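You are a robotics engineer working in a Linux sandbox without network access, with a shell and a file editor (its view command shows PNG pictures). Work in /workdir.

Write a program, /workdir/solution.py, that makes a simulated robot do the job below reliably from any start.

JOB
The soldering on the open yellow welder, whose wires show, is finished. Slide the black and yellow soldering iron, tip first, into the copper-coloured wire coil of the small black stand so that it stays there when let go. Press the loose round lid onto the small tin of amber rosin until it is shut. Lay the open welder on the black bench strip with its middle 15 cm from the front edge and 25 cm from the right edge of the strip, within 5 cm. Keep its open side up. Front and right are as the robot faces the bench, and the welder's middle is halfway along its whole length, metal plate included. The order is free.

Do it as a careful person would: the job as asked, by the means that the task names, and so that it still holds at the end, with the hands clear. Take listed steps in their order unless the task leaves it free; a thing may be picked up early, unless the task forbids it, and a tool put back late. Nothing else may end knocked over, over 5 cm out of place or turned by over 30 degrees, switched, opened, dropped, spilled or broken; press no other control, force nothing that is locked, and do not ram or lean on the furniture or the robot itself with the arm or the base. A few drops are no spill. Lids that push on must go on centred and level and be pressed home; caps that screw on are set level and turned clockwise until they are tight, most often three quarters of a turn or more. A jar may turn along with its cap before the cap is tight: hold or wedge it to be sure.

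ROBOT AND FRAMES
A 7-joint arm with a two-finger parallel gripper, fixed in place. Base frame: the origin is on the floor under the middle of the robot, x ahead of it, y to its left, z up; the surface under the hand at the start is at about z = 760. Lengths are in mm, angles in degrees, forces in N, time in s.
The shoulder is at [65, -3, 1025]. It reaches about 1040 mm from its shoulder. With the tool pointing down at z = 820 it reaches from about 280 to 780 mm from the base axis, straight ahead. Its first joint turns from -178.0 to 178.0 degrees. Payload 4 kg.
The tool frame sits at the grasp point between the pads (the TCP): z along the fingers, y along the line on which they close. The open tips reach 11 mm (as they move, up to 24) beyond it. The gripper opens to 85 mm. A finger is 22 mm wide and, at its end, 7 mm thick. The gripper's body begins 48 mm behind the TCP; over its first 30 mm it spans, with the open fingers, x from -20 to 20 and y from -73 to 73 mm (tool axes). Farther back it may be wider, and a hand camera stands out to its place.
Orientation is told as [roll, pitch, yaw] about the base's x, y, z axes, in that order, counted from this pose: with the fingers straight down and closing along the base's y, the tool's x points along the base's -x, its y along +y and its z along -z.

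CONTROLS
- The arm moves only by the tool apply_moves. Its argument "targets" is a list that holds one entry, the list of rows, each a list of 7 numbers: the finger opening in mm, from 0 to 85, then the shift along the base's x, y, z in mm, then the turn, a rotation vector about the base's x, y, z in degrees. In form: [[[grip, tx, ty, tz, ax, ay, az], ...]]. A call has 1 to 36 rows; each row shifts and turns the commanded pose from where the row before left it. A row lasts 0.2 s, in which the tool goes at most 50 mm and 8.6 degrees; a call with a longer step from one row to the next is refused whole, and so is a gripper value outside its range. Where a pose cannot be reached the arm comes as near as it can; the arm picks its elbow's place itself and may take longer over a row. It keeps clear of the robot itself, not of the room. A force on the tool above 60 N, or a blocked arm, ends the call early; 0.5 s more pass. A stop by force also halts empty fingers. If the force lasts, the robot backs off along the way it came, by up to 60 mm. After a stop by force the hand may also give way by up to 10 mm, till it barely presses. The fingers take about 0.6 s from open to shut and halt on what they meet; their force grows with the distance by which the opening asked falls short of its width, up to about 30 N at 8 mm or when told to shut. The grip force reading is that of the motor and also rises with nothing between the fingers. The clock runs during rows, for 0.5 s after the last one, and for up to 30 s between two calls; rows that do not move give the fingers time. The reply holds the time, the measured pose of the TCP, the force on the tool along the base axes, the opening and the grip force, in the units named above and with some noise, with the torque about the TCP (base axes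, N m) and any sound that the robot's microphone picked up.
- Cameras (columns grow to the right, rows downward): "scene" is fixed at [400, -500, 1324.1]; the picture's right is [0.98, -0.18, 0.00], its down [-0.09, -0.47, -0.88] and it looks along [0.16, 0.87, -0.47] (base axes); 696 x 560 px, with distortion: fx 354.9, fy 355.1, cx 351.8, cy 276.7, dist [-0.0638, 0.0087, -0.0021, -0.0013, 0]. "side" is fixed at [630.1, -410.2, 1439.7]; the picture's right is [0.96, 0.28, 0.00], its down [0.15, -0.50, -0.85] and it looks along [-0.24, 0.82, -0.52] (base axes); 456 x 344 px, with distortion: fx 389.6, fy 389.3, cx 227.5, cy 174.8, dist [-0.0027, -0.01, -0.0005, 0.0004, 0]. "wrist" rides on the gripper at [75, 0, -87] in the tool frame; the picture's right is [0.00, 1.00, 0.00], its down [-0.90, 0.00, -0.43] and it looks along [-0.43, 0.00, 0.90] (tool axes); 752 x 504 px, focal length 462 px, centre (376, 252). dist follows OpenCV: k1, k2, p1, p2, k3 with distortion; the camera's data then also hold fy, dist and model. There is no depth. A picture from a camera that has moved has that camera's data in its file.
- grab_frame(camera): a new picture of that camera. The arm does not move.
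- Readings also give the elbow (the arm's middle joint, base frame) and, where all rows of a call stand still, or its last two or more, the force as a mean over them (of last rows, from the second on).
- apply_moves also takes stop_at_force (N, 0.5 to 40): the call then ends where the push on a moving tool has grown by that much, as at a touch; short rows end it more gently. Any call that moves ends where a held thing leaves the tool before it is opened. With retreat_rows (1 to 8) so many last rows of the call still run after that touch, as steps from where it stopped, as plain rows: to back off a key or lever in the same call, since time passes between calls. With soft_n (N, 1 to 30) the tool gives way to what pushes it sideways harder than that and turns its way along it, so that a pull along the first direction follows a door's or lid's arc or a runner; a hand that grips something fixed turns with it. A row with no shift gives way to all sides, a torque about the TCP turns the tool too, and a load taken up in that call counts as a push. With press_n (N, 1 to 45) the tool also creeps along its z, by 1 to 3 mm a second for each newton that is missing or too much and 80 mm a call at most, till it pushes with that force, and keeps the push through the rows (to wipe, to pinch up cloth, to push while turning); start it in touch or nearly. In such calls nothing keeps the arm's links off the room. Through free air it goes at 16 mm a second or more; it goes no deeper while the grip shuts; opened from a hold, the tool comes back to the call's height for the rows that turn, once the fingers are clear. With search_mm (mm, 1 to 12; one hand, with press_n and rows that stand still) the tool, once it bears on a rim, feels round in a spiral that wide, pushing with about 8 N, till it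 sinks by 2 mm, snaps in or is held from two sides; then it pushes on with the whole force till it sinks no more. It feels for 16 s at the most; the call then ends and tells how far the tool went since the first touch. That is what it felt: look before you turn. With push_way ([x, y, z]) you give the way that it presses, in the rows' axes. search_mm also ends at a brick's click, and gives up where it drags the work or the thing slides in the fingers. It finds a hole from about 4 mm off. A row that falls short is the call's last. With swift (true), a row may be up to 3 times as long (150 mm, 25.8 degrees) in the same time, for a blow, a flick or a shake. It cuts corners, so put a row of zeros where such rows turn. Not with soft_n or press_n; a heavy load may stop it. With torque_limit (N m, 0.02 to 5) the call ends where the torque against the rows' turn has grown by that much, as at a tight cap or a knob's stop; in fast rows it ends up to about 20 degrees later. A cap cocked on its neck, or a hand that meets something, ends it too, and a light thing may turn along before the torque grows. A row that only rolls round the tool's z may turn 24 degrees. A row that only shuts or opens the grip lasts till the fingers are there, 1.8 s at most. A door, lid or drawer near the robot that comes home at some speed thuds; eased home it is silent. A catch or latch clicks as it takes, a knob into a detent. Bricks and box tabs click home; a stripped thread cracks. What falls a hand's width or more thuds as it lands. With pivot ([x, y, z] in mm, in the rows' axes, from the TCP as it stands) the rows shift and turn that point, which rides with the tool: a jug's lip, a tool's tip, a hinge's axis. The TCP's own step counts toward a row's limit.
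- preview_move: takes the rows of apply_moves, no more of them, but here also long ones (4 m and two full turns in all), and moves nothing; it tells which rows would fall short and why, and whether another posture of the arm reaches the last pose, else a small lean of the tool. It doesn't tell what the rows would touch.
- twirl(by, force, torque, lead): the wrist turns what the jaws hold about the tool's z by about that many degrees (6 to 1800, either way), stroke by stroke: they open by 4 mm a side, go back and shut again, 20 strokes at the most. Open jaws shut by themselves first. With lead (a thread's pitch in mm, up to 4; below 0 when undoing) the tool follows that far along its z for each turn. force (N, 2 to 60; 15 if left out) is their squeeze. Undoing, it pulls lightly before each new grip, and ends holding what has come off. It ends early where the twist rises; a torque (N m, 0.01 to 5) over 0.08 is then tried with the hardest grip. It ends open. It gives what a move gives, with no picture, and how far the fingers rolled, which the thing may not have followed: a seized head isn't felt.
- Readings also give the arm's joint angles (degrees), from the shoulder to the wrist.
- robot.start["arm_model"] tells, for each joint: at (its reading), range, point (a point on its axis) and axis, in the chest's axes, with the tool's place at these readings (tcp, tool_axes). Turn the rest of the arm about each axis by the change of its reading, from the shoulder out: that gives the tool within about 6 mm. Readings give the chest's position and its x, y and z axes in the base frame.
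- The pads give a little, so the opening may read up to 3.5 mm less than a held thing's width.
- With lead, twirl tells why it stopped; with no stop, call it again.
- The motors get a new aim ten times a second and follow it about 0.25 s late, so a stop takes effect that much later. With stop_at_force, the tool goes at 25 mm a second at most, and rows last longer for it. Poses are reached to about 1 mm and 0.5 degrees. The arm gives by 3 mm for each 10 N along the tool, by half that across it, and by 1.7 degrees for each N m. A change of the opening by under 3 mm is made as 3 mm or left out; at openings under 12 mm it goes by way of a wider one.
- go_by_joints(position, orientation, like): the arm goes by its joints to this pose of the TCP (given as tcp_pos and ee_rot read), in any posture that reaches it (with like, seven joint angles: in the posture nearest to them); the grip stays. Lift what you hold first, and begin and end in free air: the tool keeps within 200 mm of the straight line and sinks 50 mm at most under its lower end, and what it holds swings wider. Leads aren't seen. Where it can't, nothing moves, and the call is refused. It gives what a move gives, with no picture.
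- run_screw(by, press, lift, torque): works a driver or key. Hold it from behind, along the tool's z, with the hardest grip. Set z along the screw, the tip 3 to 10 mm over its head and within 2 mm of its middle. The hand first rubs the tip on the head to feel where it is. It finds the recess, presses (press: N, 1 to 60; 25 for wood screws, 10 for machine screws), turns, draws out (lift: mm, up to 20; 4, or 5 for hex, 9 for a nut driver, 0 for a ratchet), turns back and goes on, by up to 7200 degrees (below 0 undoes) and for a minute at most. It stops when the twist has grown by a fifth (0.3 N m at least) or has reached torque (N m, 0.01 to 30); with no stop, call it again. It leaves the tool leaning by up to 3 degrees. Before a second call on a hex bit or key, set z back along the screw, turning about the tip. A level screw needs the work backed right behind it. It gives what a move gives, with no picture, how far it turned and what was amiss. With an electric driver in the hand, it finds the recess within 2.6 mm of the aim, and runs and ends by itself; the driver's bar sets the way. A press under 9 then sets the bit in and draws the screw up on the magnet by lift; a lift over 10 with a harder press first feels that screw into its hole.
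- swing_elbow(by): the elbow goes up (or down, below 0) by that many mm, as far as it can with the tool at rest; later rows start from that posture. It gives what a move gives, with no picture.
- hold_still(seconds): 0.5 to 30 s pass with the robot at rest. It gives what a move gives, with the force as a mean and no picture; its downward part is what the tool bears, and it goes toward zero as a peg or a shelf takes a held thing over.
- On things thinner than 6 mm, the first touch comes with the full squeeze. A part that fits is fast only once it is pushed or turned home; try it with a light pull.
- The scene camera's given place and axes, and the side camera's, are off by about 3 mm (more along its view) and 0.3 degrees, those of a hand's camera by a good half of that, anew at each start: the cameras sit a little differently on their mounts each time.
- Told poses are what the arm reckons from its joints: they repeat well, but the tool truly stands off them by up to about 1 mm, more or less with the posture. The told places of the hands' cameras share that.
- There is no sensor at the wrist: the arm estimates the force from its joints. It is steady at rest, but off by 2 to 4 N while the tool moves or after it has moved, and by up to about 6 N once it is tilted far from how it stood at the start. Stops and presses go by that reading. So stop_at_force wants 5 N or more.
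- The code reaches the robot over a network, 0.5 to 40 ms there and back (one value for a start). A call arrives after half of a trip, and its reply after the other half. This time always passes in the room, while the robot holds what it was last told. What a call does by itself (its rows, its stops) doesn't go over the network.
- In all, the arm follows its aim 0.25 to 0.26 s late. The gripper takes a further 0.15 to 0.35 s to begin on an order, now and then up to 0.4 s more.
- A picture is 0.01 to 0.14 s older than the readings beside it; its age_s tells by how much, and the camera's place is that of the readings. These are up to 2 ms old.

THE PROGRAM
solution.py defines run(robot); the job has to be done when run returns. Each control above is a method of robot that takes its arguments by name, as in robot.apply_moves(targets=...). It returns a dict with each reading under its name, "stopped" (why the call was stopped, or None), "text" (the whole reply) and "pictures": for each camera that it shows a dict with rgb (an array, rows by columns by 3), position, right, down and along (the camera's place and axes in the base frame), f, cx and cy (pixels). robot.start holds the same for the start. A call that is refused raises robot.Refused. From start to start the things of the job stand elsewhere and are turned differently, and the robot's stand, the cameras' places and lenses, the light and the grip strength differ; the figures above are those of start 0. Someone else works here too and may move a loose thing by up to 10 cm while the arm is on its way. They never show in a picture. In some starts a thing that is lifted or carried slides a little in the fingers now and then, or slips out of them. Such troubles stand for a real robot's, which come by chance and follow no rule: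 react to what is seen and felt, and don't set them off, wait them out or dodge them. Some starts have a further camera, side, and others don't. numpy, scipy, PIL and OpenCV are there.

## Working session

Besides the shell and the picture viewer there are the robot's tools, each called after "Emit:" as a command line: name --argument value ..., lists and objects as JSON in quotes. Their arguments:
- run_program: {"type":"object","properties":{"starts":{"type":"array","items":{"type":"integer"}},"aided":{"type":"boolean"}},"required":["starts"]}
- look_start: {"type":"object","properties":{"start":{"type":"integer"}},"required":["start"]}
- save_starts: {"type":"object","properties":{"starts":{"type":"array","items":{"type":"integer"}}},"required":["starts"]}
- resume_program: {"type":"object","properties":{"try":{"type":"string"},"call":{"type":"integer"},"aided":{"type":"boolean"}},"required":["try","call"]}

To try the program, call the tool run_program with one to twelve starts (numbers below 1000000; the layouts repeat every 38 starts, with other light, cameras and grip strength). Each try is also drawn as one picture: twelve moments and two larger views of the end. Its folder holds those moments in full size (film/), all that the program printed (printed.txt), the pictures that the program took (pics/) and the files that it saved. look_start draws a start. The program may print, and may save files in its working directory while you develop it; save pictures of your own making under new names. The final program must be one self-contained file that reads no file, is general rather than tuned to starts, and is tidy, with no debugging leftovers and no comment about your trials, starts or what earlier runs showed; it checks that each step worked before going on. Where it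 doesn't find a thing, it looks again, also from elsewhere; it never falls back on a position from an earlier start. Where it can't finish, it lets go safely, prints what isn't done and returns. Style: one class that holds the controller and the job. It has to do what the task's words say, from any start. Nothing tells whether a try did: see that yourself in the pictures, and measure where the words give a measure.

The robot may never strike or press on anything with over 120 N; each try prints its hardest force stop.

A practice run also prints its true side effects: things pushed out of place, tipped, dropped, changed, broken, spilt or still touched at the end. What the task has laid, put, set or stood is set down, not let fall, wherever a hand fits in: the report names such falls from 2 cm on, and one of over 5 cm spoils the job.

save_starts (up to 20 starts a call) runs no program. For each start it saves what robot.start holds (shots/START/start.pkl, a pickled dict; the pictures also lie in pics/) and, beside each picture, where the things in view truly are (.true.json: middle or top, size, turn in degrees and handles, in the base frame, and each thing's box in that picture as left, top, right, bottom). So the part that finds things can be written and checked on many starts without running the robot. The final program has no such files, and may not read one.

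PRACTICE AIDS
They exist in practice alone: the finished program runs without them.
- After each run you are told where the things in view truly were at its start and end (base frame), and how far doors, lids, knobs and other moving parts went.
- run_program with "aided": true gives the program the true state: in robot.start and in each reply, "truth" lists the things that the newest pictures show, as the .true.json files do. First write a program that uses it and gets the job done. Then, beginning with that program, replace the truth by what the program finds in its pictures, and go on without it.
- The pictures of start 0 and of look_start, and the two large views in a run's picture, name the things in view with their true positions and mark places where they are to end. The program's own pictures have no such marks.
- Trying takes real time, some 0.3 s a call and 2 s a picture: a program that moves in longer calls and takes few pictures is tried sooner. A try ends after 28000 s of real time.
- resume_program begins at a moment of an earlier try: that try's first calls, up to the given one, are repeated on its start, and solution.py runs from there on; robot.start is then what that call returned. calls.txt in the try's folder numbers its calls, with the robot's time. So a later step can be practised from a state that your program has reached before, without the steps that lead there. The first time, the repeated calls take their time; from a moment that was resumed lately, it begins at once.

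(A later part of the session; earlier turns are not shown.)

Emit:
resume_program --try "071_start145" --call 180 --aided true

```text
start 145: the program ran to its end; ended at 287 s after 6 calls; force stops 0; side effects: none; picture: runs/077_start145/film.png
truly, at the start (base frame, mm): soldering iron middle [497.0, 325.0, 773.0], turned 54.0 degrees; iron stand coil top [354.0, 565.0, 795.0], turned -136.0 degrees; rosin tin middle [189.0, 708.0, 770.0], turned -103.0 degrees; open welder middle [681.0, 365.0, 786.0], turned -34.0 degrees; black bench strip top [223.0, 562.0, 760.0], turned -45.0 degrees; stripped cord end middle [726.0, 277.0, 763.0], turned 162.0 degrees
truly, at the end (base frame, mm): soldering iron middle [300.0, 514.0, 840.0], turned -50.0 degrees; iron stand coil top [354.0, 566.0, 795.0], turned -136.0 degrees; rosin tin middle [191.0, 721.0, 770.0], turned -104.0 degrees; open welder middle [542.0, 256.0, 786.0], turned -34.0 degrees; black bench strip top [223.0, 562.0, 760.0], turned -45.0 degrees; rosin tin lid middle [191.0, 721.0, 779.0], turned -52.0 degrees; iron stand middle [332.0, 545.0, 804.0], turned -45.0 degrees; heater plate middle [358.0, 699.0, 771.0], turned -47.0 degrees; iron cord middle [609.0, 635.0, 1055.0]; heater plate middle [419.0, 736.0, 771.0], turned -45.0 degrees; heater plate middle [438.0, 812.0, 771.0], turned -43.0 degrees; pliers handle middle [523.0, 622.0, 766.0], turned to -0.0 degrees (shut 0.0, open 28.0); long-nose pliers middle [552.0, 600.0, 766.0], turned 10.0 degrees; housing cover middle [310.0, 916.0, 773.0], turned -37.0 degrees; short screw middle [519.0, 513.0, 762.0], turned -25.0 degrees; short screw middle [123.0, 916.0, 762.0], turned 65.0 degrees
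truly, parts that move: pliers handle turns from 0 (shut) to 28 (open) degrees: 0 at the start, 0 to 0 on the way, -0 at the end
LEAN ['stops so far: 1']
lid-tin [0. 0. 9.] tilt 0 | welder from front 144, from right 228 tilt 7 | iron tilt 60
```

Emit:
resume_program --try "071_start146" --call 127 --aided true

```text
start 146: the program ran to its end; ended at 198 s after 6 calls; force stops 0; side effects: nut tipped; picture: runs/078_start146/film.png
truly, at the start (base frame, mm): soldering iron middle [497.0, 255.0, 773.0], turned 54.0 degrees; iron stand coil top [354.0, 495.0, 795.0], turned -136.0 degrees; rosin tin middle [61.0, 692.0, 770.0], turned 59.0 degrees; open welder middle [681.0, 294.0, 786.0], turned -34.0 degrees; black bench strip top [223.0, 492.0, 760.0], turned -45.0 degrees; rosin tin lid middle [92.0, 545.0, 764.0], turned -45.0 degrees; iron stand middle [332.0, 474.0, 804.0], turned -45.0 degrees
truly, at the end (base frame, mm): soldering iron middle [300.0, 443.0, 840.0], turned -50.0 degrees; iron stand coil top [354.0, 495.0, 795.0], turned -136.0 degrees; rosin tin middle [61.0, 696.0, 770.0], turned 61.0 degrees; open welder middle [539.0, 184.0, 786.0], turned -34.0 degrees; black bench strip top [223.0, 492.0, 760.0], turned -45.0 degrees; rosin tin lid middle [61.0, 696.0, 779.0], turned -42.0 degrees; short screw middle [123.0, 845.0, 762.0], turned 65.0 degrees; heater plate middle [358.0, 629.0, 771.0], turned -47.0 degrees; housing cover middle [310.0, 846.0, 773.0], turned -37.0 degrees; housing cover middle [144.0, 913.0, 808.0], turned -41.0 degrees; iron stand middle [332.0, 474.0, 804.0], turned -45.0 degrees; heater plate middle [419.0, 665.0, 771.0], turned -45.0 degrees; heater plate middle [438.0, 742.0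, 771.0], turned -43.0 degrees
truly, parts that move: pliers handle turns from 0 (shut) to 28 (open) degrees: 0 at the start, 0 to 0 on the way, -0 at the end
LEAN []
lid-tin [0. 0. 9.] tilt 0 | welder from front 141, from right 229 tilt 7 | iron tilt 60
```

Emit:
resume_program --try "071_start147" --call 125 --aided true

```text
start 147: the program ran to its end; ended at 195 s after 6 calls; force stops 0; side effects: none; picture: runs/079_start147/film.png
truly, at the start (base frame, mm): soldering iron middle [462.0, 290.0, 773.0], turned 54.0 degrees; iron stand coil top [318.0, 530.0, 795.0], turned -136.0 degrees; rosin tin middle [-10.0, 631.0, 770.0], turned -129.0 degrees; open welder middle [646.0, 330.0, 786.0], turned -34.0 degrees; black bench strip top [187.0, 527.0, 760.0], turned -45.0 degrees; iron stand middle [297.0, 509.0, 804.0], turned -45.0 degrees; short screw middle [484.0, 477.0, 762.0], turned -25.0 degrees; long-nose pliers middle [516.0, 564.0, 766.0], turned 10.0 degrees; pliers handle middle [488.0, 587.0, 766.0], turned to 0.0 degrees (shut 0.0, open 28.0); short screw middle [585.0, 502.0, 762.0], turned -49.0 degrees; heater plate middle [322.0, 664.0, 771.0], turned -47.0 degrees; housing screw middle [603.0, 492.0, 762.0], turned 42.0 degrees; housing screw middle [614.0, 476.0, 762.0], turned 85.0 degrees; iron cord middle [714.0, 538.0, 1037.0]; solder wire middle [661.0, 431.0, 761.0], turned -45.0 degrees; heater plate middle [384.0, 700.0, 771.0], turned -45.0 degrees
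truly, at the end (base frame, mm): soldering iron middle [265.0, 478.0, 840.0], turned -51.0 degrees; iron stand coil top [318.0, 530.0, 795.0], turned -136.0 degrees; rosin tin middle [-11.0, 637.0, 770.0], turned -127.0 degrees; open welder middle [501.0, 220.0, 786.0], turned -34.0 degrees; black bench strip top [187.0, 527.0, 760.0], turned -45.0 degrees; rosin tin lid middle [-11.0, 637.0, 779.0], turned -69.0 degrees; iron stand middle [297.0, 509.0, 804.0], turned -45.0 degrees; heater plate middle [322.0, 664.0, 771.0], turned -47.0 degrees; housing cover middle [275.0, 881.0, 773.0], turned -37.0 degrees; housing cover middle [109.0, 949.0, 808.0], turned -41.0 degrees; heater plate middle [384.0, 700.0, 771.0], turned -45.0 degrees
truly, parts that move: pliers handle turns from 0 (shut) to 28 (open) degrees: 0 at the start, 0 to 0 on the way, 0 at the end
LEAN []
lid-tin [0. 0. 9.] tilt 0 | welder from front 140, from right 231 tilt 7 | iron tilt 60
```

Emit:
resume_program --try "071_start148" --call 143 --aided true

```text
start 148: the program ran to its end; ended at 229 s after 6 calls; force stops 0; side effects: none; picture: runs/080_start148/film.png
truly, at the start (base frame, mm): soldering iron middle [426.0, 254.0, 773.0], turned 54.0 degrees; iron stand coil top [283.0, 494.0, 795.0], turned -136.0 degrees; rosin tin middle [186.0, 564.0, 770.0], turned -166.0 degrees; open welder middle [611.0, 294.0, 786.0], turned -34.0 degrees; black bench strip top [152.0, 491.0, 760.0], turned -45.0 degrees; iron stand middle [262.0, 474.0, 804.0], turned -45.0 degrees; short screw middle [449.0, 442.0, 762.0], turned -25.0 degrees; long-nose pliers middle [481.0, 529.0, 766.0], turned 10.0 degrees; pliers handle middle [453.0, 551.0, 766.0], turned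 to 0.0 degrees (shut 0.0, open 28.0); short screw middle [550.0, 467.0, 762.0], turned -49.0 degrees; iron cord middle [679.0, 502.0, 1037.0]; housing screw middle [567.0, 457.0, 762.0], turned 42.0 degrees; heater plate middle [287.0, 629.0, 771.0], turned -47.0 degrees; housing screw middle [578.0, 441.0, 762.0], turned 85.0 degrees; solder wire middle [625.0, 395.0, 761.0], turned -45.0 degrees; short screw middle [615.0, 447.0, 762.0], turned -28.0 degrees
truly, at the end (base frame, mm): soldering iron middle [230.0, 443.0, 840.0], turned -49.0 degrees; iron stand coil top [283.0, 495.0, 795.0], turned -136.0 degrees; rosin tin middle [187.0, 570.0, 770.0], turned -164.0 degrees; open welder middle [469.0, 184.0, 786.0], turned -34.0 degrees; black bench strip top [152.0, 491.0, 760.0], turned -45.0 degrees; iron cord middle [541.0, 558.0, 1054.0]; rosin tin lid middle [187.0, 570.0, 779.0], turned -62.0 degrees; heater plate middle [287.0, 629.0, 771.0], turned -47.0 degrees; iron stand middle [262.0, 474.0, 804.0], turned -45.0 degrees; heater plate middle [349.0, 665.0, 771.0], turned -45.0 degrees; driver plug middle [566.0, 693.0, 1222.0], turned -45.0 degrees; pliers handle middle [453.0, 551.0, 766.0], turned to -0.0 degrees (shut 0.0, open 28.0); long-nose pliers middle [481.0, 529.0, 766.0], turned 10.0 degrees; heater plate middle [367.0, 742.0, 771.0], turned -43.0 degrees; driver socket switch middle [593.0, 676.0, 1234.0], turned to 12.0 degrees (shut -12.0, open 12.0); short screw middle [449.0, 442.0, 762.0], turned -25.0 degrees
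truly, parts that move: pliers handle turns from 0 (shut) to 28 (open) degrees: 0 at the start, 0 to 0 on the way, -0 at the end; driver socket switch turns from -12 (shut) to 12 (open) degrees: 12 at the start, 12 to 12 on the way, 12 at the end
LEAN []
lid-tin [0. 0. 9.] tilt 0 | welder from front 142, from right 229 tilt 7 | iron tilt 60
```

Emit:
resume_program --try "071_start149" --call 126 --aided true

```text
start 149: the program ran to its end; ended at 194 s after 6 calls; force stops 0; side effects: none; picture: runs/081_start149/film.png
truly, at the start (base frame, mm): soldering iron middle [462.0, 290.0, 773.0], turned 54.0 degrees; iron stand coil top [318.0, 530.0, 795.0], turned -136.0 degrees; rosin tin middle [71.0, 704.0, 770.0], turned 89.0 degrees; open welder middle [646.0, 330.0, 786.0], turned -34.0 degrees; black bench strip top [187.0, 527.0, 760.0], turned -45.0 degrees; short screw middle [484.0, 478.0, 762.0], turned -25.0 degrees; iron cord middle [714.0, 538.0, 1037.0]; solder wire middle [660.0, 431.0, 761.0], turned -45.0 degrees; housing screw middle [613.0, 476.0, 762.0], turned 85.0 degrees; stripped cord end middle [690.0, 242.0, 763.0], turned 162.0 degrees; short screw middle [585.0, 503.0, 762.0], turned -49.0 degrees; housing screw middle [602.0, 492.0, 762.0], turned 42.0 degrees; iron stand middle [297.0, 509.0, 804.0], turned -45.0 degrees; long-nose pliers middle [516.0, 564.0, 766.0], turned 10.0 degrees; cord tail middle [745.0, 233.0, 766.0]; pliers handle middle [488.0, 587.0, 766.0], turned to 0.0 degrees (shut 0.0, open 28.0)
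truly, at the end (base frame, mm): soldering iron middle [265.0, 478.0, 840.0], turned -49.0 degrees; iron stand coil top [318.0, 530.0, 795.0], turned -136.0 degrees; rosin tin middle [71.0, 709.0, 770.0], turned 88.0 degrees; open welder middle [506.0, 222.0, 786.0], turned -34.0 degrees; black bench strip top [187.0, 527.0, 760.0], turned -45.0 degrees; rosin tin lid middle [71.0, 709.0, 779.0], turned -46.0 degrees; heater plate middle [322.0, 664.0, 771.0], turned -47.0 degrees; iron stand middle [297.0, 509.0, 804.0], turned -45.0 degrees; heater plate middle [384.0, 700.0, 771.0], turned -45.0 degrees; short screw middle [88.0, 880.0, 762.0], turned 65.0 degrees; housing cover middle [275.0, 881.0, 773.0], turned -37.0 degrees; heater plate middle [403.0, 777.0, 771.0], turned -43.0 degrees; housing cover middle [108.0, 949.0, 808.0], turned -41.0 degrees; iron cord middle [578.0, 592.0, 1058.0]
truly, parts that move: pliers handle turns from 0 (shut) to 28 (open) degrees: 0 at the start, 0 to 0 on the way, -0 at the end
LEAN []
lid-tin [0. 0. 9.] tilt 0 | welder from front 145, from right 229 tilt 7 | iron tilt 60
```

Emit:
resume_program --try "071_start150" --call 127 --aided true

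```text
start 150: the program ran to its end; ended at 196 s after 6 calls; force stops 0; side effects: none; picture: runs/082_start150/film.png
truly, at the start (base frame, mm): soldering iron middle [426.0, 254.0, 773.0], turned 54.0 degrees; iron stand coil top [283.0, 495.0, 795.0], turned -136.0 degrees; rosin tin middle [122.0, 432.0, 770.0], turned 85.0 degrees; open welder middle [611.0, 294.0, 786.0], turned -34.0 degrees; black bench strip top [152.0, 491.0, 760.0], turned -45.0 degrees; stripped cord end middle [655.0, 206.0, 763.0], turned 162.0 degrees; cord tail middle [710.0, 197.0, 766.0]; solder wire middle [625.0, 396.0, 761.0], turned -45.0 degrees; housing screw middle [578.0, 441.0, 762.0], turned 85.0 degrees; housing screw middle [567.0, 457.0, 762.0], turned 42.0 degrees; strain relief middle [765.0, 192.0, 768.0], turned -6.0 degrees; short screw middle [550.0, 467.0, 762.0], turned -49.0 degrees; iron stand middle [261.0, 474.0, 804.0], turned -45.0 degrees
truly, at the end (base frame, mm): soldering iron middle [229.0, 443.0, 840.0], turned -48.0 degrees; iron stand coil top [283.0, 495.0, 795.0], turned -136.0 degrees; rosin tin middle [122.0, 438.0, 770.0], turned 85.0 degrees; open welder middle [470.0, 184.0, 786.0], turned -34.0 degrees; black bench strip top [152.0, 491.0, 760.0], turned -45.0 degrees; rosin tin lid middle [122.0, 438.0, 779.0], turned -57.0 degrees; iron stand middle [261.0, 474.0, 804.0], turned -45.0 degrees; iron cord middle [543.0, 557.0, 1058.0]; heater plate middle [287.0, 629.0, 771.0], turned -47.0 degrees; short screw middle [449.0, 442.0, 762.0], turned -25.0 degrees; long-nose pliers middle [481.0, 529.0, 766.0], turned 10.0 degrees; heater plate middle [348.0, 665.0, 771.0], turned -45.0 degrees; pliers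 handle middle [452.0, 551.0, 766.0], turned to -0.0 degrees (shut 0.0, open 28.0)
truly, parts that move: pliers handle turns from 0 (shut) to 28 (open) degrees: 0 at the start, 0 to 0 on the way, -0 at the end
LEAN []
lid-tin [0. 0. 9.] tilt 0 | welder from front 143, from right 228 tilt 7 | iron tilt 60
```

Emit:
resume_program --try "071_start151" --call 138 --aided true

```text
start 151: the program ran to its end; ended at 207 s after 6 calls; force stops 0; side effects: none; picture: runs/083_start151/film.png
truly, at the start (base frame, mm): soldering iron middle [461.0, 361.0, 773.0], turned 54.0 degrees; iron stand coil top [318.0, 601.0, 795.0], turned -136.0 degrees; rosin tin middle [211.0, 465.0, 770.0], turned 32.0 degrees; open welder middle [646.0, 401.0, 786.0], turned -34.0 degrees; black bench strip top [187.0, 598.0, 760.0], turned -45.0 degrees; iron stand middle [297.0, 580.0, 804.0], turned -45.0 degrees; rosin tin lid middle [56.0, 651.0, 764.0], turned -45.0 degrees; short screw middle [484.0, 548.0, 762.0], turned -25.0 degrees
truly, at the end (base frame, mm): soldering iron middle [265.0, 550.0, 840.0], turned -50.0 degrees; iron stand coil top [318.0, 601.0, 795.0], turned -136.0 degrees; rosin tin middle [212.0, 471.0, 770.0], turned 33.0 degrees; open welder middle [500.0, 291.0, 786.0], turned -34.0 degrees; black bench strip top [187.0, 598.0, 760.0], turned -45.0 degrees; rosin tin lid middle [212.0, 471.0, 779.0], turned -63.0 degrees; iron stand middle [297.0, 580.0, 804.0], turned -45.0 degrees; iron cord middle [576.0, 664.0, 1054.0]; long-nose pliers middle [516.0, 635.0, 766.0], turned 10.0 degrees; heater plate middle [322.0, 735.0, 771.0], turned -47.0 degrees; pliers handle middle [488.0, 657.0, 766.0], turned to -0.0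 degrees (shut 0.0, open 28.0); heater plate middle [384.0, 771.0, 771.0], turned -45.0 degrees
truly, parts that move: pliers handle turns from 0 (shut) to 28 (open) degrees: 0 at the start, 0 to 0 on the way, -0 at the end; driver bit turns from 0 (shut) to 360 (open) degrees: -0 at the start, -0 to -0 on the way, -0 at the end
LEAN []
lid-tin [0. 0. 9.] tilt 0 | welder from front 139, from right 232 tilt 7 | iron tilt 60
```

```bash
cd /workdir; cp dev/sol_v5.py solution.py; cmp solution.py runs/071_start140/solution.py && echo restored
```

```text
restored
```

```bash
cd /workdir && cmp solution.py dev/sol_v5.py && echo identical && python -m py_compile solution.py && wc -l solution.py && grep -nE 'open\(|pickle|truth|imwrite|np\.load|np\.save|^class |^def |^import |^from ' solution.py; grep -niE 'trial|earlier run|start [0-9]|debug' solution.py; grep -n 'print(' solution.py
```

```text
identical
1130 solution.py
7:import itertools
9:import cv2
10:import numpy as np
11:from scipy.ndimage import gaussian_filter1d, map_coordinates
12:from scipy.optimize import least_squares
13:from scipy.spatial.distance import cdist
14:from scipy.spatial.transform import Rotation
22:def unit(vector):
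26:def heading(azimuth):
30:def azimuth_of(vector):
34:def wrap(angle):
38:def apart(a, b):
43:def ramp(value, low, high):
47:def axes_of(pose):
52:def placed(pose, points):
57:def hand_axes(azimuth, tilt):
62:def lattice(*values):
66:def arc(centre, first, second, radius, start=0, end=354, count=60):
71:def facing(pose, eye):
92:def hand_boxes(opening):
118:def disc(radius, z=0.0):
124:def band(x0, x1, half0, half1, y=0.0, z=0.0, bulge=0.0, ends=(0, 1)):
162:def circle_outline(*radii):
166:def iron_outline(pose, eye):
180:def mouth_outline(pose, eye):
194:class BenchJob:
1129:def run(robot):
1105:                print(f"Setback: {error}.")
1110:                print(f"Setback while letting go: {error}.")
1124:            print(f"Not done: {lack}.")
1126:            print("Done: the tin is shut, the iron is in its stand and the welder is in its place.")
```

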